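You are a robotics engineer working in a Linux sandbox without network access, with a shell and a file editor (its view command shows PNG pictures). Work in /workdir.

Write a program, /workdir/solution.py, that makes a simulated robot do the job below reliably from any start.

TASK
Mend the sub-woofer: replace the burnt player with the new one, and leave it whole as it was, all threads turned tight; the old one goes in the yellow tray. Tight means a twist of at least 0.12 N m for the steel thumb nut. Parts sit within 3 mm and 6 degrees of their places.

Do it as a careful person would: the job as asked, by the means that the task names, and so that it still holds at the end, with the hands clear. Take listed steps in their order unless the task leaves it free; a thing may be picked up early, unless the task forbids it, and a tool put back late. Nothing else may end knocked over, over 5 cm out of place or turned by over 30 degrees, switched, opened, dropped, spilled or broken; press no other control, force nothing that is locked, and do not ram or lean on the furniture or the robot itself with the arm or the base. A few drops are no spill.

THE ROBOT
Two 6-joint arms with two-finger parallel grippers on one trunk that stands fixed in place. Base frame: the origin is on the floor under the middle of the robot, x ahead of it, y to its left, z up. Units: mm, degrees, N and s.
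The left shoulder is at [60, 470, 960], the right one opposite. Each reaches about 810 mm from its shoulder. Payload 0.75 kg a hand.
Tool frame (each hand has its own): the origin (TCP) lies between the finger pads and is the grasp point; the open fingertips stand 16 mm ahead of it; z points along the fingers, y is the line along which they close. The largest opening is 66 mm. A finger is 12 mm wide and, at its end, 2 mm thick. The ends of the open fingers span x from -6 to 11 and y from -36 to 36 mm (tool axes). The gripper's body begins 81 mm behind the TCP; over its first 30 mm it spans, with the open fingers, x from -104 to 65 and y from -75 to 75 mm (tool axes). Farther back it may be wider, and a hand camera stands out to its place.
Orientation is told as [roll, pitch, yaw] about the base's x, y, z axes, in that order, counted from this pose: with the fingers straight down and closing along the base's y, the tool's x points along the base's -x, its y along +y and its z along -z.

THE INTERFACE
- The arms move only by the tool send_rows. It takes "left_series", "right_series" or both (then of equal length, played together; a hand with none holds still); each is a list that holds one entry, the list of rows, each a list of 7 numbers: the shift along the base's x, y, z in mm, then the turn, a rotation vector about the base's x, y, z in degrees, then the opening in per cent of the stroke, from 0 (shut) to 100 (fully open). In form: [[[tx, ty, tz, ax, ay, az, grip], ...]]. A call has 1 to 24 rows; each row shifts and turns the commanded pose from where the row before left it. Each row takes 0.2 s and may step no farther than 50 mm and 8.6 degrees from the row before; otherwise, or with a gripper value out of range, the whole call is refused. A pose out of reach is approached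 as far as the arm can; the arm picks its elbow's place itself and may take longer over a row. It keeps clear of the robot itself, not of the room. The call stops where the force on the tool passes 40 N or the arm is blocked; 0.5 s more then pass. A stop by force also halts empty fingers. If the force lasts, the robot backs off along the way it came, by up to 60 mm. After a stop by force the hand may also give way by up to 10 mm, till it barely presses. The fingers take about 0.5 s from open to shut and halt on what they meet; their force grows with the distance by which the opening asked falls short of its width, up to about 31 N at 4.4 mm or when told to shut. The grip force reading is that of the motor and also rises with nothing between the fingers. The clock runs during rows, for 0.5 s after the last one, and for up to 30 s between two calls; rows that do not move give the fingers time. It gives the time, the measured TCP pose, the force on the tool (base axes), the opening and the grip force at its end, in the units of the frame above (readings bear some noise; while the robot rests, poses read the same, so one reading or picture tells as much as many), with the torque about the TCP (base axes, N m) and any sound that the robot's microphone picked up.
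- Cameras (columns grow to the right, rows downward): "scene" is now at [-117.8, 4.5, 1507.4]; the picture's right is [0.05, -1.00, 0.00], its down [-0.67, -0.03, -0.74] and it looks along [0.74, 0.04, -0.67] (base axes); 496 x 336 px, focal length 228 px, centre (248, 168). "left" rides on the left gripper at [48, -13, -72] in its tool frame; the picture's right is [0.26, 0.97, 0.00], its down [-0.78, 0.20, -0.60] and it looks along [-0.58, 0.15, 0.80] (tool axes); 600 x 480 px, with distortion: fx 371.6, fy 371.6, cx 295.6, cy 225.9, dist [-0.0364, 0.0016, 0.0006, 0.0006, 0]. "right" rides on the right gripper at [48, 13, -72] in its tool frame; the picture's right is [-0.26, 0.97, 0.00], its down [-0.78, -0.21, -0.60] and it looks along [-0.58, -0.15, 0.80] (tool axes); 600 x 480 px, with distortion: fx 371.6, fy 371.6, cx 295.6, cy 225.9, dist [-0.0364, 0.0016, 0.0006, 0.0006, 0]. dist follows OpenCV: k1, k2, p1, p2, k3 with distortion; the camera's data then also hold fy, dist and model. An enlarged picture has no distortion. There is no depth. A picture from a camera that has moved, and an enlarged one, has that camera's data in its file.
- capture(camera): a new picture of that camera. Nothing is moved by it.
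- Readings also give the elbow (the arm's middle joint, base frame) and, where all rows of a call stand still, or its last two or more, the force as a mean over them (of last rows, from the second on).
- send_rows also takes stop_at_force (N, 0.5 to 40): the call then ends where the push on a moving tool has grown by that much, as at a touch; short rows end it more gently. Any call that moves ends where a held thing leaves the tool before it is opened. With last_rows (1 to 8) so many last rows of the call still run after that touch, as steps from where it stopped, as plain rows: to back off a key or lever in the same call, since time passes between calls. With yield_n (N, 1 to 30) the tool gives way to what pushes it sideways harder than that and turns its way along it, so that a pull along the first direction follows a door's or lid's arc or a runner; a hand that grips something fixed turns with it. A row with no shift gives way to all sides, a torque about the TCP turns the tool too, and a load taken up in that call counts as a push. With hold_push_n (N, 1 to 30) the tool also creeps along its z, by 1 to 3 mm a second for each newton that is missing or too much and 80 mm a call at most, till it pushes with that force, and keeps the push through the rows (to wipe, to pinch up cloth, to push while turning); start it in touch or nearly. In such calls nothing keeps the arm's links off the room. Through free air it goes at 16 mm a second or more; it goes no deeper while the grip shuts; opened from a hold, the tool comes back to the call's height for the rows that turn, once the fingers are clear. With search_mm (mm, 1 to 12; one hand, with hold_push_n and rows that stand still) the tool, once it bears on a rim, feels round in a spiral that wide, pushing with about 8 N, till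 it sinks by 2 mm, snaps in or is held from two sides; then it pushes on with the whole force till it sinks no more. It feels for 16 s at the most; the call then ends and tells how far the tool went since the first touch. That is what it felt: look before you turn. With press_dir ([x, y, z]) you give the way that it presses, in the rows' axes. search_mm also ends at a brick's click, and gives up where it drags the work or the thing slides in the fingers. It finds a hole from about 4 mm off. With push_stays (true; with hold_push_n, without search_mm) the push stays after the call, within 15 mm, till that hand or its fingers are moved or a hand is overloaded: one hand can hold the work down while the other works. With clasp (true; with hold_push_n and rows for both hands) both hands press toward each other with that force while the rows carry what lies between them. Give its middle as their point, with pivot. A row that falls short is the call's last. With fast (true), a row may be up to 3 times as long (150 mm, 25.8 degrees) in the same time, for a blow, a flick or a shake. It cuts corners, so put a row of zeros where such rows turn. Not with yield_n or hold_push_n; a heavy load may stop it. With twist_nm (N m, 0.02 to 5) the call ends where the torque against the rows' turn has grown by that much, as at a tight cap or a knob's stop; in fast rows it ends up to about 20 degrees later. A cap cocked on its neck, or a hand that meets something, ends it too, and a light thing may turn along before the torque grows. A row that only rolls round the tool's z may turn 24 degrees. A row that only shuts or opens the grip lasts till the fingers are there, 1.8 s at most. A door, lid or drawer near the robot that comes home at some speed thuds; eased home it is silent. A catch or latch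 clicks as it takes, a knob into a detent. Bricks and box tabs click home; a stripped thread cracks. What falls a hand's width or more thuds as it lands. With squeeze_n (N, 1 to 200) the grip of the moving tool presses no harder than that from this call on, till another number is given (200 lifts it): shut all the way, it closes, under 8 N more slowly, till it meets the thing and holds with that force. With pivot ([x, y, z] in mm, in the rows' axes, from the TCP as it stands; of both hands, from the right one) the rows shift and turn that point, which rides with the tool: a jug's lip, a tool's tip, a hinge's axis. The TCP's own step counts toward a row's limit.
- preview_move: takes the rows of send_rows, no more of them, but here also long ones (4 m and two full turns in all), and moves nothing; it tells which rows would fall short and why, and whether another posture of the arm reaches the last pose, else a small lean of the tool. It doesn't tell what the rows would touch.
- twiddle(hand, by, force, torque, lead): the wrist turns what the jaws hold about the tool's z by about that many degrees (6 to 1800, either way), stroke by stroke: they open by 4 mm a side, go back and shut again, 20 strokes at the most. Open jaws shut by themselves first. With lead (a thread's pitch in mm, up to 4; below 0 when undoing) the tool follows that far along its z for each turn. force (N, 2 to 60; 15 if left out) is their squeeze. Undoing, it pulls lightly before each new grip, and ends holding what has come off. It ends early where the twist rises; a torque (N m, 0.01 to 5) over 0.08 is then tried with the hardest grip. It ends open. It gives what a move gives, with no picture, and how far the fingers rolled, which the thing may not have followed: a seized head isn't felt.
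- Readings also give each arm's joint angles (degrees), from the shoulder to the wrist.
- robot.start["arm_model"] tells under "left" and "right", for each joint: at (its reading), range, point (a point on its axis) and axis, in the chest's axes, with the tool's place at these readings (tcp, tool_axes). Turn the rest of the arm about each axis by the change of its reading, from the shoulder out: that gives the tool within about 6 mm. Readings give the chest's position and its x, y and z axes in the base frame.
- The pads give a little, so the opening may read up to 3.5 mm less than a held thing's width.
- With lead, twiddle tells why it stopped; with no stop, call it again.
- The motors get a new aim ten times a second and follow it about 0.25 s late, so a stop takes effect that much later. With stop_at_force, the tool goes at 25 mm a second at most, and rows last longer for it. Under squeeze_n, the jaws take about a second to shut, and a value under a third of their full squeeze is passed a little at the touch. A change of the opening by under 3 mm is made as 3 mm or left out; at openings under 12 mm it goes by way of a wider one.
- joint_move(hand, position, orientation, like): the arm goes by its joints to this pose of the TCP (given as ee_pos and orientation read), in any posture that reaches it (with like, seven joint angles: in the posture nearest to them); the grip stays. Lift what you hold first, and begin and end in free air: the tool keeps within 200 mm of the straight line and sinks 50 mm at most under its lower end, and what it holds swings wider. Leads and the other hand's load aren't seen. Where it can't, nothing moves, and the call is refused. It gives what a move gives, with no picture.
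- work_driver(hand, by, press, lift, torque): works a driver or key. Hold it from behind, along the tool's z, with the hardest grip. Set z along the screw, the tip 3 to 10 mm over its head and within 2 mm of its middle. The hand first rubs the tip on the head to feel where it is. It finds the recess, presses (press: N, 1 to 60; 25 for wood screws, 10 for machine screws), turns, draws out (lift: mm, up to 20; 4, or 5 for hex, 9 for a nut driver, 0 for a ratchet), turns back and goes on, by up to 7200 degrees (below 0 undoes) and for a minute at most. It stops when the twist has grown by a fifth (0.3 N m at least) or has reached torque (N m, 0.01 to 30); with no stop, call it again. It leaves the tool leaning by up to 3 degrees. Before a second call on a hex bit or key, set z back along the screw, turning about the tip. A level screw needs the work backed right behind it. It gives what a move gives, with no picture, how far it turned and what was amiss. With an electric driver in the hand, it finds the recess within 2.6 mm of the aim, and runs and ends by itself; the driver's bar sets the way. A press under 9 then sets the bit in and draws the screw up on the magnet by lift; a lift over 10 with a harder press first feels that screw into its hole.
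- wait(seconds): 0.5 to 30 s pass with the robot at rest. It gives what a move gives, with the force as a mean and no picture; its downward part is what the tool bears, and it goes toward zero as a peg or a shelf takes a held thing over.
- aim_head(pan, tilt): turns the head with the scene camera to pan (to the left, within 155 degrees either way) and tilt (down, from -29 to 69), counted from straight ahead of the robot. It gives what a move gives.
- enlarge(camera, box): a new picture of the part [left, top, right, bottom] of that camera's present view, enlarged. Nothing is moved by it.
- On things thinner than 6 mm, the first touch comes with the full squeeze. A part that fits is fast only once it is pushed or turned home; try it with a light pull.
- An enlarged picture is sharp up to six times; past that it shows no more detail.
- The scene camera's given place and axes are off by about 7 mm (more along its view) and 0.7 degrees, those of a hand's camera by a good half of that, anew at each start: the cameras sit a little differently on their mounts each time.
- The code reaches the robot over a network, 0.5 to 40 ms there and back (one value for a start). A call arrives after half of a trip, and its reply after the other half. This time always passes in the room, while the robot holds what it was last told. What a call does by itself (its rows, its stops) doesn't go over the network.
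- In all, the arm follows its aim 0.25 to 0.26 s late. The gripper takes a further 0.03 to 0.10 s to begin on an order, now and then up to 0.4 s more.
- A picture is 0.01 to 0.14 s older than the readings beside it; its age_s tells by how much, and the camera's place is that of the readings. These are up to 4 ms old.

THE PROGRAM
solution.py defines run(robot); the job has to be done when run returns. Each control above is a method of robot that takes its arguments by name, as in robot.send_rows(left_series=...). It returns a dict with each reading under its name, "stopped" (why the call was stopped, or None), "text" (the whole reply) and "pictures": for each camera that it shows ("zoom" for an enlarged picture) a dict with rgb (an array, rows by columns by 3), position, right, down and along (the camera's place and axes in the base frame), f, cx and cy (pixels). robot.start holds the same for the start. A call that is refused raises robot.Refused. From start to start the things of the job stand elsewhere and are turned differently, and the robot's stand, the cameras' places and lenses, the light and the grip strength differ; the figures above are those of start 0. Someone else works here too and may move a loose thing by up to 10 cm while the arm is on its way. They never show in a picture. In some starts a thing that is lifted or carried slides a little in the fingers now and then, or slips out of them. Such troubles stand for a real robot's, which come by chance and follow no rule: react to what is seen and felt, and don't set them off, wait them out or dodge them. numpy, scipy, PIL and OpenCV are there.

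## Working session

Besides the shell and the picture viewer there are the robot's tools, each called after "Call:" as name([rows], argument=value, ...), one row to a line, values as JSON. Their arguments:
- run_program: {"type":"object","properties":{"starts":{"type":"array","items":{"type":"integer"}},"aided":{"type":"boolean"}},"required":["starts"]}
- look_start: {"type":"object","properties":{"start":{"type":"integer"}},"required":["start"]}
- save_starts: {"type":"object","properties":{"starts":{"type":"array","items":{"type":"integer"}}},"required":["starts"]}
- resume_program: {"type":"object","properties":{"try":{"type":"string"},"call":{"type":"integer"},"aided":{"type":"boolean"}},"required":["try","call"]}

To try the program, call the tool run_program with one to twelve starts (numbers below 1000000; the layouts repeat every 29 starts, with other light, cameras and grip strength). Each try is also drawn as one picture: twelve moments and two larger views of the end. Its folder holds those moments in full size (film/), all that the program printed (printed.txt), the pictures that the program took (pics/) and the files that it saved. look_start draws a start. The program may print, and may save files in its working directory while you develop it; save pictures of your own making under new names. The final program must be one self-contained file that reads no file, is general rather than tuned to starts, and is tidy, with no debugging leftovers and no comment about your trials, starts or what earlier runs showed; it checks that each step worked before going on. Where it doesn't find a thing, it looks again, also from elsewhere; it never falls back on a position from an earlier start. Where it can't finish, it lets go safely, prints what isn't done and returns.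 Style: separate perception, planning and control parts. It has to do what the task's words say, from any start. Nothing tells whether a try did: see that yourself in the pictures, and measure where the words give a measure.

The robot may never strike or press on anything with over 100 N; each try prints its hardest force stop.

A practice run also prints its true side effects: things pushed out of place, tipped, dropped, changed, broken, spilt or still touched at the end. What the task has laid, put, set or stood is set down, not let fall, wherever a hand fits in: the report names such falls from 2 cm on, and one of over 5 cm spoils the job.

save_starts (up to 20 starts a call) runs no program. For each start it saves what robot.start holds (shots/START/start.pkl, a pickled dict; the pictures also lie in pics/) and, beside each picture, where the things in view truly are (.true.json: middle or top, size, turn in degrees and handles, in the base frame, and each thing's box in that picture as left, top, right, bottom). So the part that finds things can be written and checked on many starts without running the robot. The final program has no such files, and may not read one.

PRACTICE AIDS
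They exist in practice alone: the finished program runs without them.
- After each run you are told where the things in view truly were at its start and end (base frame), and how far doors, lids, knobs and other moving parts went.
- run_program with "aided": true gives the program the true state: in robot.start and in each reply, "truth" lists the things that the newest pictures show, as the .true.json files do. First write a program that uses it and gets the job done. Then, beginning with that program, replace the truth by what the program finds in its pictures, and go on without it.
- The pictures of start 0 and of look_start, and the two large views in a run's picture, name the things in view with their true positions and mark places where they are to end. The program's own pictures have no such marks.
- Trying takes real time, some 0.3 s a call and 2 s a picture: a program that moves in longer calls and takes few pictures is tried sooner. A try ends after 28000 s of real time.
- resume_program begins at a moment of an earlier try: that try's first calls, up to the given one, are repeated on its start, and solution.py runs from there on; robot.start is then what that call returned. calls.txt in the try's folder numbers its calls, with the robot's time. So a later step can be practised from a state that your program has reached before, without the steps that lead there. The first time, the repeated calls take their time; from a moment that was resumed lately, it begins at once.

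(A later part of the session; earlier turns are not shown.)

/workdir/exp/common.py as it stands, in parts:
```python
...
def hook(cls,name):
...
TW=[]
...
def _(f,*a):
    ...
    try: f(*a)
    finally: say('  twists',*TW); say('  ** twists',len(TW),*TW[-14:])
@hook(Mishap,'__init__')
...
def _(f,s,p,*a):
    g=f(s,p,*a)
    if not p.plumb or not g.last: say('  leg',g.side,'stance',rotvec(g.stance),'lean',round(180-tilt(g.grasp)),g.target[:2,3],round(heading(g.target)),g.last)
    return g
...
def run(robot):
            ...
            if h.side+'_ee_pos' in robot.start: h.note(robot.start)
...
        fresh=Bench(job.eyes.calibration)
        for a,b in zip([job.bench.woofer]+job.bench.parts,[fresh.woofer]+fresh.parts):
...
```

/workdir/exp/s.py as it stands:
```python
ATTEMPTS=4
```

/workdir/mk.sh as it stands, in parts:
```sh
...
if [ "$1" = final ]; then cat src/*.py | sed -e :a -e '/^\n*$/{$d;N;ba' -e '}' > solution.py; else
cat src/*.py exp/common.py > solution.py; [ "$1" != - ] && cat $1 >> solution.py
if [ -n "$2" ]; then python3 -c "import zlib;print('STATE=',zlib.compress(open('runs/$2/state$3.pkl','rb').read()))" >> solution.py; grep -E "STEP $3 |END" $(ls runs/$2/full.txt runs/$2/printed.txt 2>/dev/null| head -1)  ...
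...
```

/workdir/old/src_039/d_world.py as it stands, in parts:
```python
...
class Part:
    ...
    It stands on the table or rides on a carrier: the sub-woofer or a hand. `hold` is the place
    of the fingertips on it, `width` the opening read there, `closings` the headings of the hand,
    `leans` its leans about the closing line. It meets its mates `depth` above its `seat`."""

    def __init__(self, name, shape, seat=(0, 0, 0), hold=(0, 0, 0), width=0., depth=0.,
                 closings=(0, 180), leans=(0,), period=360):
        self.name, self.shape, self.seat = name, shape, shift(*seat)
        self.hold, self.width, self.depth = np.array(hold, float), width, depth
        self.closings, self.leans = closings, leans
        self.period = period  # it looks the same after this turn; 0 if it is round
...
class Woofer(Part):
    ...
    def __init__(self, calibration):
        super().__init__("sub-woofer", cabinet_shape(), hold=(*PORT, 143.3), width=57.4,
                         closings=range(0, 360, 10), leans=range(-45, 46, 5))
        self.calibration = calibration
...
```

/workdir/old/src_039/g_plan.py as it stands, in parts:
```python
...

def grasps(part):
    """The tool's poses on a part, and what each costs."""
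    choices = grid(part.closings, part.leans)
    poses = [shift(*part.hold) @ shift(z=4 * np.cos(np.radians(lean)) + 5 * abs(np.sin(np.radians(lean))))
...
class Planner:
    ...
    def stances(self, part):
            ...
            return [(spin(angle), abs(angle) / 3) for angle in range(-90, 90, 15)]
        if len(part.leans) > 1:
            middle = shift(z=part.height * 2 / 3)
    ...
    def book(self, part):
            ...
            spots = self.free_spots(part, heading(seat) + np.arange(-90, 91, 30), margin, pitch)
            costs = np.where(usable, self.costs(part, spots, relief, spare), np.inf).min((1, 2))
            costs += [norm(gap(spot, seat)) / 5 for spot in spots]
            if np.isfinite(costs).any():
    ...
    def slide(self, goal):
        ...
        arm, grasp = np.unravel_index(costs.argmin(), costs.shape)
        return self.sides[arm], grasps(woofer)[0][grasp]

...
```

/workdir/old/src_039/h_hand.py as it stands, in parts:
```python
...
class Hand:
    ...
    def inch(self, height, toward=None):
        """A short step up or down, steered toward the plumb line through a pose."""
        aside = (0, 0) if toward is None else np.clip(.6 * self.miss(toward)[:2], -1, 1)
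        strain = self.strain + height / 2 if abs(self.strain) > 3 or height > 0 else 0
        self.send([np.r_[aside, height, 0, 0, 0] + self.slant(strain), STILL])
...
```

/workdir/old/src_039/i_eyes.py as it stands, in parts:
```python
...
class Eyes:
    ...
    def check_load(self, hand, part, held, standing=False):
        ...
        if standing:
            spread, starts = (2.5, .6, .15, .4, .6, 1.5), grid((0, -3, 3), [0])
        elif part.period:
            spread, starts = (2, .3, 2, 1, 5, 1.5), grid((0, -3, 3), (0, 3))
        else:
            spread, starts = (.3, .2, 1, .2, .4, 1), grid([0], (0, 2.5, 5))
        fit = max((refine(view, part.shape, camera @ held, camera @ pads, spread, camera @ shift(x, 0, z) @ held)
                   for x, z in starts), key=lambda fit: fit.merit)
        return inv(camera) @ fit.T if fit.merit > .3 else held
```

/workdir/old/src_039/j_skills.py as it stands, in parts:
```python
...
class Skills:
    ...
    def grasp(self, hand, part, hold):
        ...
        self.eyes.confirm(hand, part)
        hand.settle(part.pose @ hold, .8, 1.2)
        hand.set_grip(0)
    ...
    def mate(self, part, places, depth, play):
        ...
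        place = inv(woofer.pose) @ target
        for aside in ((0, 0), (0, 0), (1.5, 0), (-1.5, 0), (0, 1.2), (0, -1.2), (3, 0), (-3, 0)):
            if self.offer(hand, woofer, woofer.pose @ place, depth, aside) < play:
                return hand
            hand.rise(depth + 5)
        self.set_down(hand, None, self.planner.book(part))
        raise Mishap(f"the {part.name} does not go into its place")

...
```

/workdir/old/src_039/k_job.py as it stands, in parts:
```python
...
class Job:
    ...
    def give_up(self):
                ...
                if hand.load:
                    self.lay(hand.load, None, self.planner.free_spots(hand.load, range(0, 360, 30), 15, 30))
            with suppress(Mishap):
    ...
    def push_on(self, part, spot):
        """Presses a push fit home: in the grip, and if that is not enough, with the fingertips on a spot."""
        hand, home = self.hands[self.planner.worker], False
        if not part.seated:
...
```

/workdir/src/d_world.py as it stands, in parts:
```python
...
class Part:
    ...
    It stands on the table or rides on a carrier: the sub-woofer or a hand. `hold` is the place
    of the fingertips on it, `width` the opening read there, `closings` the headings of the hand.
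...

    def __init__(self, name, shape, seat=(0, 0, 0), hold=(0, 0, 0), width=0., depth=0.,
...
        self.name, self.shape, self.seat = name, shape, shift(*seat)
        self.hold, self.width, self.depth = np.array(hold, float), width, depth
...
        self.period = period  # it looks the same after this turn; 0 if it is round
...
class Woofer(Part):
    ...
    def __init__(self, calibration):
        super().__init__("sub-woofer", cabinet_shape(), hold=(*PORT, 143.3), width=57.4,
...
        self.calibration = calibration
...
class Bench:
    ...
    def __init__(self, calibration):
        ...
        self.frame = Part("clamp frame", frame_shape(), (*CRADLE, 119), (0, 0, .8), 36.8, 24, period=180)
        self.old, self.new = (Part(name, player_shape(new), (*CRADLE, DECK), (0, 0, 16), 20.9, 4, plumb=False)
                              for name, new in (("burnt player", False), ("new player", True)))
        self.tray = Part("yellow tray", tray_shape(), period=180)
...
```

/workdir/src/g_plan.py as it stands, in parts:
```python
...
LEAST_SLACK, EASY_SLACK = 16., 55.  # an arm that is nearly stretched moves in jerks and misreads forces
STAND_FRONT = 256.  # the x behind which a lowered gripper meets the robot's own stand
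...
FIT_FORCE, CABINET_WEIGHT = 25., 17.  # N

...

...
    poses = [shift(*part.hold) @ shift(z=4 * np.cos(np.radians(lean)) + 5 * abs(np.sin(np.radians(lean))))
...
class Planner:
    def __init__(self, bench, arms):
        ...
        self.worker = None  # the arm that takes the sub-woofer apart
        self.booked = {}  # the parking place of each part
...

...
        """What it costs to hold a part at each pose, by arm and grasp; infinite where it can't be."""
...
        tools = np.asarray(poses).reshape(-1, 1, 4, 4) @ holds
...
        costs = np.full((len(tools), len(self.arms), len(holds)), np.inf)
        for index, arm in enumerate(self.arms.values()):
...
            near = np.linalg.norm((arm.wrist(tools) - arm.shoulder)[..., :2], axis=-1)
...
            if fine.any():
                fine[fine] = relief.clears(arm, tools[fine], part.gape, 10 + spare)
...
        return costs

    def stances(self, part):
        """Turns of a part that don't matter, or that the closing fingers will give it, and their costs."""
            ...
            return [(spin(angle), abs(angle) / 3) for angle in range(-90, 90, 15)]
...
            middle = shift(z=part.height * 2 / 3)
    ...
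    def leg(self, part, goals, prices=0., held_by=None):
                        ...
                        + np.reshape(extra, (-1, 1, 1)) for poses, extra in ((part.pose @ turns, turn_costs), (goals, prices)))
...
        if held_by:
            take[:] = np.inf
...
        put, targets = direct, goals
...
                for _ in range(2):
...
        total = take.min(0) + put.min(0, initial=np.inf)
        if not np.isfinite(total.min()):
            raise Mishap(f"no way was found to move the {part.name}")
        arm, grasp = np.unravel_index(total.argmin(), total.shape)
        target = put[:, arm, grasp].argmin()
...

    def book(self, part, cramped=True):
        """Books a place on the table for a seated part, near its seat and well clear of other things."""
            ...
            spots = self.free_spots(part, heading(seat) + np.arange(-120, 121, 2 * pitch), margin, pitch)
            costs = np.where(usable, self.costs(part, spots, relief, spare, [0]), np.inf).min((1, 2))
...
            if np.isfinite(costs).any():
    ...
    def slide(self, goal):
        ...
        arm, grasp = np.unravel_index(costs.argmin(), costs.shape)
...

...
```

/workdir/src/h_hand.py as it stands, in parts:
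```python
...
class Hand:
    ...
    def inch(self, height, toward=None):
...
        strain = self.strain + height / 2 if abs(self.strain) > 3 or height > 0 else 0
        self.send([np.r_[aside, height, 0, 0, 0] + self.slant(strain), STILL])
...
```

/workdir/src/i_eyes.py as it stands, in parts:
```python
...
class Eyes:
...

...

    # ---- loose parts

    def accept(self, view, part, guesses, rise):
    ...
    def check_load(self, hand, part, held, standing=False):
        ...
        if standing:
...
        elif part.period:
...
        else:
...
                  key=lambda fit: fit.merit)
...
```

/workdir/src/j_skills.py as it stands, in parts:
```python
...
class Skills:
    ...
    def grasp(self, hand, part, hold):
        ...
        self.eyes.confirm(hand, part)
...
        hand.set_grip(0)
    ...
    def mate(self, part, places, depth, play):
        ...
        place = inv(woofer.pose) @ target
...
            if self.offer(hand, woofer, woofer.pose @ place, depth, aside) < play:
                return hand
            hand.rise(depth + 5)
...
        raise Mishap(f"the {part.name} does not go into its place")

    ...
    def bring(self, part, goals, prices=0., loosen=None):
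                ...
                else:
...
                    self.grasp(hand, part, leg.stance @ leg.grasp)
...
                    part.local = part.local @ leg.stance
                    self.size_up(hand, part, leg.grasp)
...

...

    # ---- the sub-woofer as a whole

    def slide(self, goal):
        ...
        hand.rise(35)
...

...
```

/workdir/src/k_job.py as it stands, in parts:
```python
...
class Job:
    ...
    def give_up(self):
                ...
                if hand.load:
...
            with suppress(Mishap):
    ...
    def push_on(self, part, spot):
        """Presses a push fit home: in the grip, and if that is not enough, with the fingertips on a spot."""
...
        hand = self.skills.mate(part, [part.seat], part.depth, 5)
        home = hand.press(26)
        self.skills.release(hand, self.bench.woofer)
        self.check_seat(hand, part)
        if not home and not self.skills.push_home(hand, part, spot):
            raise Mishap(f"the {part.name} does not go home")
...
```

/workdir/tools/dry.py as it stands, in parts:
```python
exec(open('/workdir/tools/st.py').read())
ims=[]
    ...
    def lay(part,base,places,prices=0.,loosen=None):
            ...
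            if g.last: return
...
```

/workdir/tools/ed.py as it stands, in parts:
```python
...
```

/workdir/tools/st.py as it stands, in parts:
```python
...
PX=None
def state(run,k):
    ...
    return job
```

```bash
cd /workdir
cat > /tmp/e.py <<'E'
exec(open('/workdir/tools/ed.py').read())
B,D,G,H,I,J,K=['src/'+n+'.py' for n in 'b_vision d_world g_plan h_hand i_eyes j_skills k_job'.split()]
sub(D,'''`closings` the headings of the hand,
    `leans` its leans about the closing line. It meets its mates `depth` above its `seat`."""''','''`closings` the headings of the hand.
    It meets its mates `depth` above its `seat`, and if it is `plumb`, only an upright hand gets it on and off."""''')
sub(D,'closings=(0, 180), leans=(0,), period=360):','closings=(0, 180), plumb=True, period=360):')
sub(D,'self.closings, self.leans = closings, leans','self.closings, self.plumb = closings, plumb')
sub(D,'closings=range(0, 360, 10), leans=range(-45, 46, 5))','closings=range(0, 360, 10))')
sub(D,'''20.9, 4,
                                   leans=range(-50, 51, 10))''','''20.9, 4, plumb=False)''')
sub(G,'FIT_FORCE, CABINET','STAND_FRONT = 256.  # the x behind which a lowered gripper meets the robot\'s own stand\nLEANS = np.arange(-50, 51, 10)\nFIT_FORCE, CABINET')
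sub(G,'''def grasps(part):
    """The tool's poses on a part, and what each costs."""
    choices = grid(part.closings, part.leans)''','''def grasps(part, leans=(0,)):
    """The tool's poses on a part, and how far each leans about the closing line."""
    choices = grid(part.closings, leans)''')
sub(G,'''        self.booked = {}  # the parking place of each part
''','''        self.booked = {}  # the parking place of each part
        self.shunned = []  # tool poses at which a grasp has failed
''')
cut(G,'    def costs(self','    def stances','''    def costs(self, part, poses, relief, spare=0., leans=LEANS):
        """What it costs to hold a part at each pose, by arm and grasp; infinite where it can't be."""
        holds, leans = grasps(part, leans)
        tools = np.asarray(poses).reshape(-1, 1, 4, 4) @ holds
        failures = sum((np.abs(tools - tool)[..., :3, :] < (.1, .1, .1, 8)).all((-1, -2)) for tool in self.shunned)
        costs = np.full((len(tools), len(self.arms), len(holds)), np.inf)
        for index, arm in enumerate(self.arms.values()):
            roll, slack = np.abs(arm.roll(tools)), arm.slack(shift(z=part.depth + 15) @ tools)
            near = np.linalg.norm((arm.wrist(tools) - arm.shoulder)[..., :2], axis=-1)
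            fine = (slack > LEAST_SLACK + spare) & (roll < 135 - spare) & (near > 215 + spare)
            fine &= tools[..., 0, 3] - 80 * tools[..., 0, 2] > STAND_FRONT + spare
            fine &= np.abs(arm.bend(shift(z=100) @ tools) - 65) < 45
            if fine.any():
                fine[fine] = relief.clears(arm, tools[fine], part.gape, 10 + spare)
            price = leans + (roll / 30) ** 2 + np.maximum(EASY_SLACK - slack, 0) + 50 * failures
            costs[:, index] = np.where(fine, price, np.inf)
        return costs

''')
sub(G,'if len(part.leans) > 1:','if not part.plumb:')
cut(G,'        if held_by:\n','    def book(self','''        holds, leans = grasps(part, LEANS)
        if part.plumb:
            direct[..., leans > 0] = np.inf
            take[..., (leans > 0) & part.seated] = np.inf
        if held_by:
            take[:] = np.inf
            take[0, self.sides.index(held_by), np.argmin([norm(rotvec(part.gripped @ hold)) for hold in holds])] = 0
        put, targets = direct, goals
        for bearable, margin, spare, pitch in ((120, 25, 8, 25), (500, 13, 0, 15)):
            if len(goals) and (take.min(0) + put.min(0)).min() > bearable:
                spots = self.free_spots(part, range(0, 360, 20 if part.period else 45), margin, pitch)
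                stop, targets = self.costs(part, spots, relief, spare), np.r_[goals, spots]
                for _ in range(2):
                    put = np.r_[direct, stop + (stop + put.min(0)).min((1, 2), keepdims=True) + 80]
        total = take.min(0) + put.min(0, initial=np.inf)
        if not np.isfinite(total.min()):
            raise Mishap(f"no way was found to move the {part.name}")
        arm, grasp = np.unravel_index(total.argmin(), total.shape)
        target = put[:, arm, grasp].argmin()
        return Leg(self.sides[arm], turns[take[:, arm, grasp].argmin()], holds[grasp], targets[target], target < len(goals))

''')
sub(G,'''self.costs(part, spots, relief, spare), np.inf).min((1, 2))
            costs += [norm(gap(spot, seat)) / 5 for spot in spots]''','''self.costs(part, spots, relief, spare, [0]), np.inf).min((1, 2))
            costs += [norm(gap(spot, seat)) / 5 + max(STAND_FRONT + 80 - apply(spot, part.hold)[0], 0) / 2 for spot in spots]''')
sub(G,'return self.sides[arm], grasps(woofer)[0][grasp]','return self.sides[arm], grasps(woofer, LEANS)[0][grasp]')
sub(H,'''        """A short step up or down, steered toward the plumb line through a pose."""
        aside = (0, 0) if toward is None else np.clip(.6 * self.miss(toward)[:2], -1, 1)
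''','''        """A short step up or down, steered toward the plumb line through a pose unless that strains the elbow."""
        aside = np.zeros(2) if toward is None else np.clip(.6 * self.miss(toward)[:2], -1, 1)
        outward = self.arm.outward(self.read[:3, 3])[:2]
        push = self.force[:2] @ outward
        if abs(push) > 14:
            aside += outward * (push / 40 - aside @ outward)
''')
sub(I,'''    # ---- loose parts
''','''    def inspect(self, hand):
        """Measures the sub-woofer from where all of it is in view."""
        self.sight(hand, self.look_at(hand, apply(self.calibration.box(), PANEL_TOP * UP), 210))

    # ---- loose parts
''')
sub(I,'''            spread, starts = (2.5, .6, .15, .4, .6, 1.5), grid((0, -3, 3), [0])
        elif part.period:
            spread, starts = (2, .3, 2, 1, 5, 1.5), grid((0, -3, 3), (0, 3))
        else:
            spread, starts = (.3, .2, 1, .2, .4, 1), grid([0], (0, 2.5, 5))
        fit = max((refine(view, part.shape, camera @ held, camera @ pads, spread, camera @ shift(x, 0, z) @ held)
                   for x, z in starts), key=lambda fit: fit.merit)
        return inv(camera) @ fit.T if fit.merit > .3 else held''','''            spread, starts = (2.5, .6, .15, .4, .6, 1.5), grid((0, -3, 3), [0], [0])
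        elif part.period:
            spread, starts = (2, .3, 2, 1, 5, 1.5), grid((0, -3, 3), (0, 3), (0, -5, 5))
        else:
            spread, starts = (.3, .2, 1, .2, .4, 1), grid([0], (0, 2.5, 5), [0])
        starts = [camera @ pads @ motion((x, 0, z, 0, swing, 0)) @ inv(pads) @ held for x, z, swing in starts]
        fit = max((refine(view, part.shape, camera @ held, camera @ pads, spread, start) for start in starts),
                  key=lambda fit: fit.merit)
        return inv(camera) @ fit.T if fit.merit > .37 else held''')
sub(J,'hand.settle(part.pose @ hold, .8, 1.2)','hand.settle(part.pose @ hold, 1.3 if part.period else .8, 1.2)')
sub(J,'self.eyes.sight(hand, self.eyes.look_at(hand, apply(woofer.pose, PANEL_TOP * UP), 250))','self.eyes.inspect(hand)')
sub(J,'''        for aside in ((0, 0), (0, 0), (1.5, 0), (-1.5, 0), (0, 1.2), (0, -1.2), (3, 0), (-3, 0)):
''','''        for aside in ((0, 0), (0, 0), (1.5, 0), (-1.5, 0), (0, 1.2), (0, -1.2))[:4 if part.period else 6]:
''')
sub(J,'        self.set_down(hand, None, self.planner.book(part))\n','        self.put_aside(part)\n')
sub(J,'''                    self.grasp(hand, part, leg.stance @ leg.grasp)
''','''                    self.planner.shunned.append(part.pose @ leg.stance @ leg.grasp)
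                    self.grasp(hand, part, leg.stance @ leg.grasp)
                    self.planner.shunned.pop()
''')
sub(J,'''    # ---- the sub-woofer as a whole
''','''    def put_aside(self, part):
        """Sets a held part down on the nearest free place of the table."""
        spots = self.planner.free_spots(part, range(0, 360, 20), 15, 20)
        hand, spot = self.bring(part, lambda: spots, [norm(gap(spot, part.pose)[:2]) / 10 for spot in spots])
        self.set_down(hand, None, spot)

    # ---- the sub-woofer as a whole
''')
sub(K,'self.lay(hand.load, None, self.planner.free_spots(hand.load, range(0, 360, 30), 15, 30))','self.skills.put_aside(hand.load)')
cut(K,'        hand, home = self.hands[self.planner.worker], False','        if not home and not','''        if part.carrier is not None:  # an earlier attempt has gone wrong
            self.park(part)
        if part is self.bench.panel:  # it hides the sub-woofer from the hand that carries it
            self.eyes.inspect(self.skills.call_hand(self.planner.worker))
        hand = self.skills.mate(part, [part.seat], part.depth, 5)
        home = hand.press(26)
        self.skills.release(hand, self.bench.woofer)
        self.check_seat(hand, part)
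''')
for f in ('exp/common.py','tools/dry.py'):
    s=open(f).read().replace('len(p.leans)>1','not p.plumb or not g.last').replace('len(part.leans)>1','not part.plumb'); open(f,'w').write(s)
sub('exp/common.py',"        fresh=Bench(","        job.planner.shunned=[]\n        fresh=Bench(")
sub('tools/st.py',"def state(run,k): return Un(open(f'/workdir/runs/{run}/state{k}.pkl','rb')).load()[0]","""def state(run,k):
    job=Un(open(f'/workdir/runs/{run}/state{k}.pkl','rb')).load()[0]; job.planner.shunned=[]; fresh=Bench(job.eyes.calibration)
    for a,b in zip([job.bench.woofer]+job.bench.parts,[fresh.woofer]+fresh.parts): a.__dict__={**b.__dict__,**{k:v for k,v in a.__dict__.items() if k in('carrier','local','seated')}}
    return job""")
E
python3 /tmp/e.py && ./mk.sh exp/s.py
cat > tools/moved.py <<'E'
# moved.py RUNS: moves parked things at random and checks that a way back is found
exec(open('/workdir/tools/st.py').read())
import time; rng=np.random.default_rng(0)
for run in sys.argv[1:]:
    out=[]
    for k,get in ((10,lambda b:b.new),(15,lambda b:b.panel),(16,lambda b:b.knobs[0])):
        job=state(run,k); b=job.bench; P=job.planner; p=get(b); s=''; t=time.time()
        if k==16: p.place(P.book(p))
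        T0=p.pose
        while len(s)<10:
            a=rng.uniform(0,6.3); T=shift(*rng.uniform(50,100)*np.array([np.cos(a),np.sin(a)]))@T0@spin(rng.uniform(-8,8))
            if not Relief(b,p).has_room(p,T[None],6)[0]: continue
            p.place(T)
            try:
                for n in range(1,5):
                    g=P.leg(p,[b.woofer.pose@p.seat]); p.place(g.target)
                    if g.last: break
                s+=str(n)
            except Mishap: s+='X'; out.append('(%d,%d|%d,%d)'%(*T[:2,3],*(inv(b.woofer.pose)@T)[:2,3]))
        out.append(s+' %.0fs'%(time.time()-t))
    print(run[4:],*out)
E
time python3 tools/moved.py 042_start{0,1,6,10,12,18,24} 040_start13 038_start17
```

```text
Still running in the background as job /tmp/bash_jobs.1000/0534331583eb (pid 9082).
```

```bash
cd /workdir; J=/tmp/bash_jobs.1000/0534331583eb; cat $J/stdout $J/stderr; ls $J; top -bn1 | head -10 | tail -4
```

```text
pid
stderr
stdout
waiter
  PID USER      PR  NI    VIRT    RES    SHR S  %CPU  %MEM     TIME+ COMMAND
 9092 agent     20   0  484912  98392  46664 R  99.3   2.4  14:15.28 python3.13
    1 root      10 -10   66056  13720   9976 S   0.0   0.3   2:27.69 process_a+
    2 root      20   0       0      0      0 S   0.0   0.0   0:00.01 kthreadd
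```

```bash
cd /workdir; J=/tmp/bash_jobs.1000/0534331583eb; kill -INT 9092; sleep 2; cat $J/stdout; tail -8 $J/stderr | cut -c1-150; kill -- -$(cat $J/pid) 2>/dev/null; echo done
```

```text
start0 2222222222 1s 1111111111 1s 2222212212 1s
start1 1121112112 1s 1111111111 21s 2222111112 1s
start6 2222222222 1s 1111111111 1s 2112222212 1s
start10 1111111111 1s 1111111111 1s 2221212221 1s
           ~~~~~~~~~~~~~~~~~~~~^^^^^^^^^^^^^
  File "<string>", line 948, in has_room
  File "<string>", line 940, in top
KeyboardInterrupt

real	28m35.922s
user	28m43.904s
sys	0m0.440s
done
```

```bash
cd /workdir; sed -i 's/        while len(s)<10:/        for _ in range(150):\n            if len(s)>=10: break/' tools/moved.py; (timeout 250 python3 -u tools/moved.py 042_start{12,18,24,2} 040_start{13,14} 038_start17 &  timeout 250 python3 -u tools/dry.py 042_start{0,1,12,18} 040_start13 038_start{3,11,17} > /tmp/dry.txt; wait); cat /tmp/dry.txt
```

```text
start12 1111111111 1s  1s 1111111221 1s
start18 1111111111 2s 1 1s 2222121122 3s
start24 1111111111 1s  1s 1121221222 2s
l 042_start0 slide [-75.  65.] l30 sl60 burnt:l30/0 new p:r30/0> new p:l10/0 slide [ 78. -59.] l30 sl-35
l 042_start1 slide [-85. 105.] r30 sl22 burnt:r0/0 new p:r0/0 slide [ 88. -99.] r30 sl-108
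l 042_start12 new p:l0/0 slide [-40.  35.] l10 sl51 burnt:r19/0 new p:l0/0 slide [ 43. -29.] l10 sl0
l 042_start18 slide [-90.  90.] l30 sl50 burnt:r10/0 new p:r19/0 slide [ 93. -84.] l30 sl-71
l 040_start13 new p:l10/0 slide [-85.  85.] l30 sl51 burnt:r19/0 new p:l10/0 slide [ 88. -79.] l30 sl-64
l 038_start3 burnt:l0/0 new p:r10/16> new p:l30/0
l 038_start11 slide [-80.  10.] l19 sl62 burnt:l0/0 new p:l0/0 slide [84. -4.] l19 sl-2
l 038_start17 burnt:l19/0 new p:l19/7Traceback (most recent call last):
  File "/workdir/tools/moved.py", line 7, in <module>
    job=state(run,k); b=job.bench; P=job.planner; p=get(b); s=''; t=time.time()
  File "<string>", line 5, in state
FileNotFoundError: [Errno 2] No such file or directory: '/workdir/runs/042_start2/state16.pkl'
```

View /workdir/view/a.jpg

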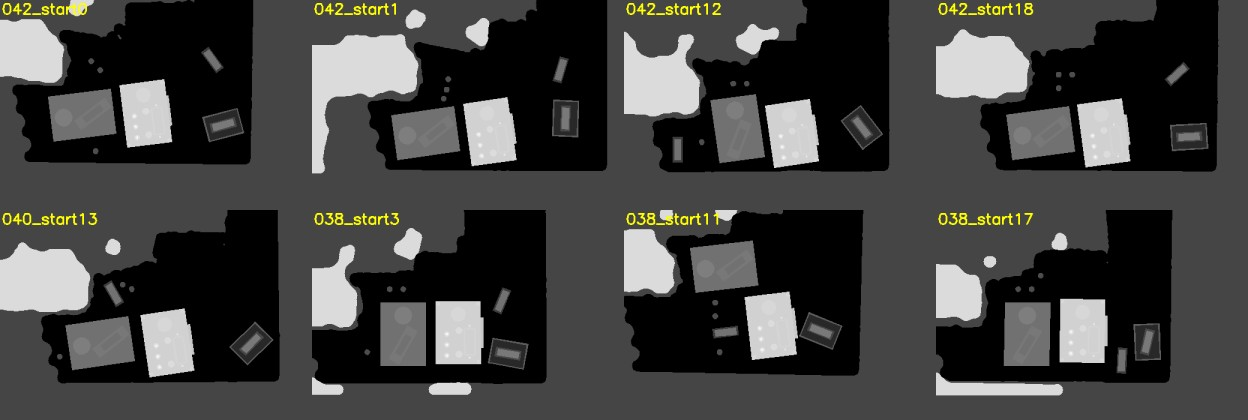

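```bash
cd /workdir; cat > exp/y.py <<'E'
ATTEMPTS=4
@hook(Hand,'wind')
def _(f,h,*a):
    r=f(h,*a)
    if a[1]>9 or r>.07 and len(TW)>1 and '|' in ''.join(TW[-5:-4]):
        PX.capture(camera=h.side); c=[t for t in PX.truth or [] if 'nut' in t['name'] and 'centre' in t and norm(np.array(t['centre'][:2])-h.pose[:2,3])<30]
        if c: TW[-1]+='(%d)'%c[0]['yaw']
    return r
E
sed -i "s/; say('  \*\* twists',len(TW),\*TW\[-14:\])//" exp/common.py; ./mk.sh exp/y.py
```

```text
(no output)
```

Call:
run_program(starts=[2,12,4,7,8,16,21,25], aided=true)

```text
start 2: the program ran to its end; ended at 2020 s after 1280 calls; force stops 0; side effects: none; picture: runs/044_start2/film.png
truly, at the start (base frame, mm): new player middle [457.0, -60.0, 756.0], turned -125.0 degrees; sub-woofer face panel middle [495.0, 100.0, 870.0], turned -90.0 degrees; black control knob middle [419.0, 138.0, 890.0], turned -90.0 degrees; black control knob middle [491.0, 138.0, 890.0], turned -90.0 degrees; burnt player middle [465.0, 62.0, 866.0], turned -90.0 degrees; yellow tray top [342.0, -100.0, 744.0], turned -79.0 degrees; small sub-woofer middle [495.0, 100.0, 817.0], turned -90.0 degrees; yellow tray middle [342.0, -100.0, 751.0], turned -79.0 degrees; rear right speaker middle [575.0, 475.0, 792.0], turned -90.0 degrees
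truly, at the end (base frame, mm): new player middle [463.0, 71.0, 866.0], turned -96.0 degrees; clamp frame middle [464.0, 72.0, 861.0], turned -96.0 degrees; sub-woofer face panel middle [497.0, 107.0, 870.0], turned -95.0 degrees; black control knob middle [424.0, 151.0, 890.0], turned -97.0 degrees; black control knob middle [460.0, 148.0, 890.0], turned -96.0 degrees; black control knob middle [496.0, 145.0, 890.0], turned -99.0 degrees; burnt player middle [344.0, -102.0, 760.0], turned -168.0 degrees; yellow tray top [342.0, -100.0, 744.0], turned -79.0 degrees; yellow audio lead middle [383.0, 652.0, 742.0]; rear right speaker middle [575.0, 475.0, 792.0], turned -90.0 degrees
1280 sx END

start 12: the program ran to its end; ended at 995 s after 551 calls; force stops 0; side effects: none; picture: runs/044_start12/film.png
truly, at the start (base frame, mm): new player middle [308.0, 212.0, 756.0], turned 142.0 degrees; clamp frame middle [365.0, 12.0, 861.0], turned -90.0 degrees; sub-woofer face panel middle [395.0, 50.0, 870.0], turned -90.0 degrees; black control knob middle [319.0, 88.0, 890.0], turned -90.0 degrees; black control knob middle [355.0, 88.0, 890.0], turned -90.0 degrees; black control knob middle [391.0, 88.0, 890.0], turned -90.0 degrees; burnt player middle [365.0, 12.0, 866.0], turned -90.0 degrees; yellow tray top [373.0, -155.0, 744.0], turned -142.0 degrees; yellow tray middle [373.0, -155.0, 751.0], turned -142.0 degrees; small sub-woofer middle [395.0, 50.0, 817.0], turned -90.0 degrees
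truly, at the end (base frame, mm): new player middle [328.0, 35.0, 866.0], turned -85.0 degrees; clamp frame middle [327.0, 52.0, 877.0], turned -91.0 degrees; steel thumb nut middle [283.0, 65.0, 856.0], turned -51.0 degrees; steel thumb nut middle [362.0, 73.0, 856.0], turned -129.0 degrees; sub-woofer face panel middle [372.0, 261.0, 760.0], turned -86.0 degrees; black control knob middle [518.0, 230.0, 747.0], turned -145.0 degrees; black control knob middle [520.0, 272.0, 747.0], turned -43.0 degrees; burnt player middle [374.0, -153.0, 760.0], turned -52.0 degrees; yellow tray top [373.0, -155.0, 744.0], turned -142.0 degrees; rear right speaker middle [475.0, 425.0, 792.0], turned -90.0 degrees; front right speaker middle [475.0, 520.0, 792.0], turned -90.0 degrees; yellow audio lead middle [283.0, 602.0, 742.0]; red audio lead middle [355.0, 615.0, 743.0]; test player middle [475.0, 633.0, 777.0], turned -90.0 degrees; yellow jack plug middle [265.0, 713.0, 746.0], turned -178.0 degrees; purple jack plug middle [230.0, 714.0, 746.0], turned -180.0 degrees
533 s11   ** MISHAP the clamp frame is not where it was expected ['come_down', 'follow', 'send']
547 s11   ** MISHAP no way was found to move the clamp frame ['mate', 'bring', 'leg']
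549 s11   ** MISHAP no way was found to move the clamp frame ['mate', 'bring', 'leg']
551 s11   ** MISHAP no way was found to move the clamp frame ['mate', 'bring', 'leg']
<run_path>.Mishap: no way was found to move the clamp frame

start 4: the program ran to its end; ended at 1859 s after 1158 calls; force stops 0; side effects: none; picture: runs/044_start4/film.png
truly, at the start (base frame, mm): new player middle [510.0, -63.0, 756.0], turned -149.0 degrees; sub-woofer face panel middle [495.0, 100.0, 870.0], turned -90.0 degrees; black control knob middle [419.0, 138.0, 890.0], turned -90.0 degrees; black control knob middle [455.0, 138.0, 890.0], turned -90.0 degrees; black control knob middle [491.0, 138.0, 890.0], turned -90.0 degrees; burnt player middle [465.0, 62.0, 866.0], turned -90.0 degrees; yellow tray top [320.0, -114.0, 744.0], turned -87.0 degrees; yellow tray middle [320.0, -114.0, 751.0], turned -87.0 degrees; small sub-woofer middle [495.0, 100.0, 817.0], turned -90.0 degrees
truly, at the end (base frame, mm): new player middle [463.0, 73.0, 866.0], turned -94.0 degrees; clamp frame middle [463.0, 73.0, 861.0], turned -94.0 degrees; sub-woofer face panel middle [496.0, 108.0, 870.0], turned -94.0 degrees; black control knob middle [422.0, 151.0, 890.0], turned -106.0 degrees; black control knob middle [458.0, 149.0, 890.0], turned -93.0 degrees; black control knob middle [494.0, 146.0, 890.0], turned -96.0 degrees; burnt player middle [317.0, -114.0, 760.0], turned -177.0 degrees; yellow tray top [320.0, -114.0, 744.0], turned -87.0 degrees; yellow audio lead middle [383.0, 652.0, 742.0]; rear right speaker middle [575.0, 475.0, 792.0], turned -90.0 degrees
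1158 sx END

start 7: the program ran to its end; ended at 2013 s after 1241 calls; force stops 0; side effects: none; picture: runs/044_start7/film.png
truly, at the start (base frame, mm): new player middle [362.0, -96.0, 756.0], turned -117.0 degrees; clamp frame middle [365.0, 112.0, 861.0], turned -90.0 degrees; sub-woofer face panel middle [395.0, 150.0, 870.0], turned -90.0 degrees; black control knob middle [319.0, 188.0, 890.0], turned -90.0 degrees; black control knob middle [355.0, 188.0, 890.0], turned -90.0 degrees; black control knob middle [391.0, 188.0, 890.0], turned -90.0 degrees; burnt player middle [365.0, 112.0, 866.0], turned -90.0 degrees; yellow tray top [332.0, 7.0, 744.0], turned -9.0 degrees; yellow tray middle [332.0, 7.0, 751.0], turned -9.0 degrees; small sub-woofer middle [395.0, 150.0, 817.0], turned -90.0 degrees; rear right speaker middle [475.0, 525.0, 792.0], turned -90.0 degrees
truly, at the end (base frame, mm): new player middle [367.0, 102.0, 866.0], turned -90.0 degrees; clamp frame middle [366.0, 103.0, 861.0], turned -90.0 degrees; sub-woofer face panel middle [396.0, 140.0, 870.0], turned -90.0 degrees; black control knob middle [320.0, 178.0, 890.0], turned -92.0 degrees; black control knob middle [356.0, 178.0, 890.0], turned -89.0 degrees; black control knob middle [392.0, 178.0, 890.0], turned -72.0 degrees; burnt player middle [329.0, 6.0, 760.0], turned -69.0 degrees; yellow tray top [332.0, 7.0, 744.0], turned -9.0 degrees; rear right speaker middle [475.0, 525.0, 792.0], turned -90.0 degrees; front right speaker middle [475.0, 620.0, 792.0], turned -90.0 degrees; small sub-woofer middle [396.0, 140.0, 817.0], turned -90.0 degrees; yellow audio lead middle [283.0, 702.0, 742.0]
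553 s11   ** MISHAP the clamp frame is not where it was expected ['come_down', 'follow', 'send']
1055 s15   ** MISHAP the face panel is not where it was expected ['come_down', 'follow', 'send']
1241 sx END

start 8: the program ran to its end; ended at 2013 s after 1254 calls; force stops 0; side effects: none; picture: runs/044_start8/film.png
truly, at the start (base frame, mm): new player middle [544.0, -45.0, 756.0], turned 45.0 degrees; sub-woofer face panel middle [495.0, 100.0, 870.0], turned -90.0 degrees; black control knob middle [419.0, 138.0, 890.0], turned -90.0 degrees; burnt player middle [465.0, 62.0, 866.0], turned -90.0 degrees; yellow tray top [311.0, -96.0, 744.0], turned -96.0 degrees; yellow tray middle [311.0, -96.0, 751.0], turned -96.0 degrees; purple jack plug middle [330.0, 764.0, 746.0], turned -180.0 degrees; yellow jack plug middle [365.0, 763.0, 746.0], turned -178.0 degrees; yellow jack plug middle [400.0, 763.0, 746.0], turned -1.0 degrees; small sub-woofer middle [495.0, 100.0, 817.0], turned -90.0 degrees; yellow audio lead middle [383.0, 652.0, 742.0]; red jack plug middle [437.0, 763.0, 746.0], turned -180.0 degrees; red jack plug middle [473.0, 763.0, 746.0], turned -1.0 degrees; red audio lead middle [455.0, 665.0, 743.0]; test player middle [575.0, 683.0, 777.0], turned -90.0 degrees; test amplifier middle [575.0, 888.0, 777.0], turned -90.0 degrees
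truly, at the end (base frame, mm): new player middle [463.0, 73.0, 866.0], turned -96.0 degrees; clamp frame middle [462.0, 73.0, 861.0], turned -96.0 degrees; sub-woofer face panel middle [497.0, 107.0, 870.0], turned -96.0 degrees; black control knob middle [461.0, 149.0, 890.0], turned -101.0 degrees; black control knob middle [497.0, 145.0, 890.0], turned -97.0 degrees; burnt player middle [311.0, -100.0, 760.0], turned 172.0 degrees; yellow tray top [311.0, -97.0, 744.0], turned -96.0 degrees; yellow audio lead middle [383.0, 652.0, 742.0]; rear right speaker middle [575.0, 475.0, 792.0], turned -90.0 degrees
1004 s15   ** MISHAP something is in the way of the left hand ['bring', 'grasp', 'settle']
1109 s17   ** MISHAP the knob 2 is not where it was expected ['bring', 'grasp', 'confirm']
1254 sx END

start 16: the program ran to its end; ended at 1738 s after 1010 calls; force stops 0; side effects: sub cabinet was pushed out of place; picture: runs/044_start16/film.png
truly, at the start (base frame, mm): new player middle [442.0, -141.0, 756.0], turned -19.0 degrees; sub-woofer face panel middle [445.0, 50.0, 870.0], turned -90.0 degrees; black control knob middle [369.0, 88.0, 890.0], turned -90.0 degrees; black control knob middle [405.0, 88.0, 890.0], turned -90.0 degrees; black control knob middle [441.0, 88.0, 890.0], turned -90.0 degrees; burnt player middle [415.0, 12.0, 866.0], turned -90.0 degrees; yellow tray top [304.0, -154.0, 744.0], turned -79.0 degrees; small sub-woofer middle [445.0, 50.0, 817.0], turned -90.0 degrees; yellow tray middle [304.0, -154.0, 751.0], turned -79.0 degrees; sub-woofer leaflet middle [703.0, 163.0, 873.0], turned -85.0 degrees; rear right speaker middle [525.0, 425.0, 792.0], turned -90.0 degrees
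truly, at the end (base frame, mm): new player middle [384.0, 73.0, 866.0], turned -86.0 degrees; clamp frame middle [384.0, 74.0, 861.0], turned -86.0 degrees; steel thumb nut middle [331.0, 69.0, 870.0], turned -86.0 degrees; sub-woofer face panel middle [353.0, 346.0, 760.0], turned 3.0 degrees; black control knob middle [296.0, -55.0, 747.0], turned -147.0 degrees; black control knob middle [365.0, 489.0, 747.0], turned 3.0 degrees; burnt player middle [300.0, -156.0, 760.0], turned -168.0 degrees; yellow tray top [304.0, -154.0, 744.0], turned -79.0 degrees; rear right speaker middle [525.0, 425.0, 792.0], turned -90.0 degrees; front right speaker middle [525.0, 520.0, 792.0], turned -90.0 degrees; yellow audio lead middle [333.0, 602.0, 742.0]; red audio lead middle [405.0, 615.0, 743.0]; small sub-woofer middle [411.0, 113.0, 817.0], turned -86.0 degrees; test player middle [525.0, 633.0, 777.0], turned -90.0 degrees; yellow jack plug middle [350.0, 713.0, 746.0], turned -1.0 degrees; yellow jack plug middle [315.0, 713.0, 746.0], turned -178.0 degrees
967 s15   ** MISHAP the face panel is not where it was expected ['bring', 'grasp', 'confirm']
978 s15   ** MISHAP the face panel is not where it was expected ['bring', 'grasp', 'confirm']
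989 s15   ** MISHAP the face panel is not where it was expected ['bring', 'grasp', 'confirm']
1010 s15   ** MISHAP the face panel is not where it was expected ['come_down', 'follow', 'send']
<run_path>.Lost: the face panel is not where it was expected

start 21: the program ran to its end; ended at 1058 s after 626 calls; force stops 0; side effects: sub cabinet was pushed out of place; picture: runs/044_start21/film.png
truly, at the start (base frame, mm): new player middle [482.0, -175.0, 756.0], turned -75.0 degrees; sub-woofer face panel middle [445.0, 0.0, 870.0], turned -90.0 degrees; black control knob middle [369.0, 38.0, 890.0], turned -90.0 degrees; black control knob middle [405.0, 38.0, 890.0], turned -90.0 degrees; black control knob middle [441.0, 38.0, 890.0], turned -90.0 degrees; burnt player middle [415.0, -38.0, 866.0], turned -90.0 degrees; yellow tray top [353.0, -197.0, 744.0], turned -102.0 degrees; small sub-woofer middle [445.0, 0.0, 817.0], turned -90.0 degrees; yellow tray middle [353.0, -197.0, 751.0], turned -102.0 degrees; sub-woofer leaflet middle [706.0, 97.0, 873.0], turned -96.0 degrees; rear right speaker middle [525.0, 375.0, 792.0], turned -90.0 degrees
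truly, at the end (base frame, mm): new player middle [482.0, -175.0, 756.0], turned -75.0 degrees; clamp frame middle [355.0, 255.0, 774.0], turned -139.0 degrees; steel thumb nut middle [290.0, 62.0, 856.0], turned -50.0 degrees; sub-woofer face panel middle [348.0, 292.0, 760.0], turned 11.0 degrees; black control knob middle [498.0, 233.0, 747.0], turned -77.0 degrees; black control knob middle [547.0, 186.0, 747.0], turned -109.0 degrees; burnt player middle [358.0, -198.0, 760.0], turned -13.0 degrees; yellow tray top [353.0, -197.0, 744.0], turned -102.0 degrees; yellow tray middle [353.0, -197.0, 751.0], turned -102.0 degrees; small sub-woofer middle [359.0, 80.0, 817.0], turned -77.0 degrees; yellow audio lead middle [333.0, 552.0, 742.0]; red audio lead middle [405.0, 565.0, 743.0]; front right speaker middle [525.0, 470.0, 792.0], turned -90.0 degrees; rear right speaker middle [525.0, 375.0, 792.0], turned -90.0 degrees; test player middle [525.0, 583.0, 777.0], turned -90.0 degrees
492 s9   ** MISHAP the yellow tray is not where it was expected ['attempt', 'discard', 'locate']
539 s9   ** MISHAP the yellow tray is not where it was expected ['attempt', 'discard', 'locate']
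583 s9   ** MISHAP the yellow tray is not where it was expected ['attempt', 'discard', 'locate']
626 s9   ** MISHAP the yellow tray is not where it was expected ['attempt', 'discard', 'locate']
<run_path>.Lost: the yellow tray is not where it was expected

start 25: the program ran to its end; ended at 1777 s after 1112 calls; force stops 0; side effects: none; picture: runs/044_start25/film.png
truly, at the start (base frame, mm): new player middle [494.0, -19.0, 756.0], turned 13.0 degrees; sub-woofer face panel middle [495.0, 150.0, 870.0], turned -90.0 degrees; black control knob middle [419.0, 188.0, 890.0], turned -90.0 degrees; black control knob middle [455.0, 188.0, 890.0], turned -90.0 degrees; black control knob middle [491.0, 188.0, 890.0], turned -90.0 degrees; burnt player middle [465.0, 112.0, 866.0], turned -90.0 degrees; yellow tray top [387.0, -5.0, 744.0], turned -90.0 degrees; small sub-woofer middle [495.0, 150.0, 817.0], turned -90.0 degrees; yellow tray middle [387.0, -5.0, 751.0], turned -90.0 degrees; rear right speaker middle [575.0, 525.0, 792.0], turned -90.0 degrees
truly, at the end (base frame, mm): new player middle [467.0, 114.0, 866.0], turned -90.0 degrees; clamp frame middle [466.0, 115.0, 861.0], turned -90.0 degrees; sub-woofer face panel middle [497.0, 152.0, 870.0], turned -90.0 degrees; black control knob middle [421.0, 189.0, 890.0], turned -90.0 degrees; black control knob middle [457.0, 190.0, 890.0], turned -91.0 degrees; black control knob middle [493.0, 190.0, 890.0], turned -90.0 degrees; burnt player middle [386.0, -8.0, 760.0], turned 180.0 degrees; yellow tray top [387.0, -5.0, 744.0], turned -90.0 degrees
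1112 sx END
```

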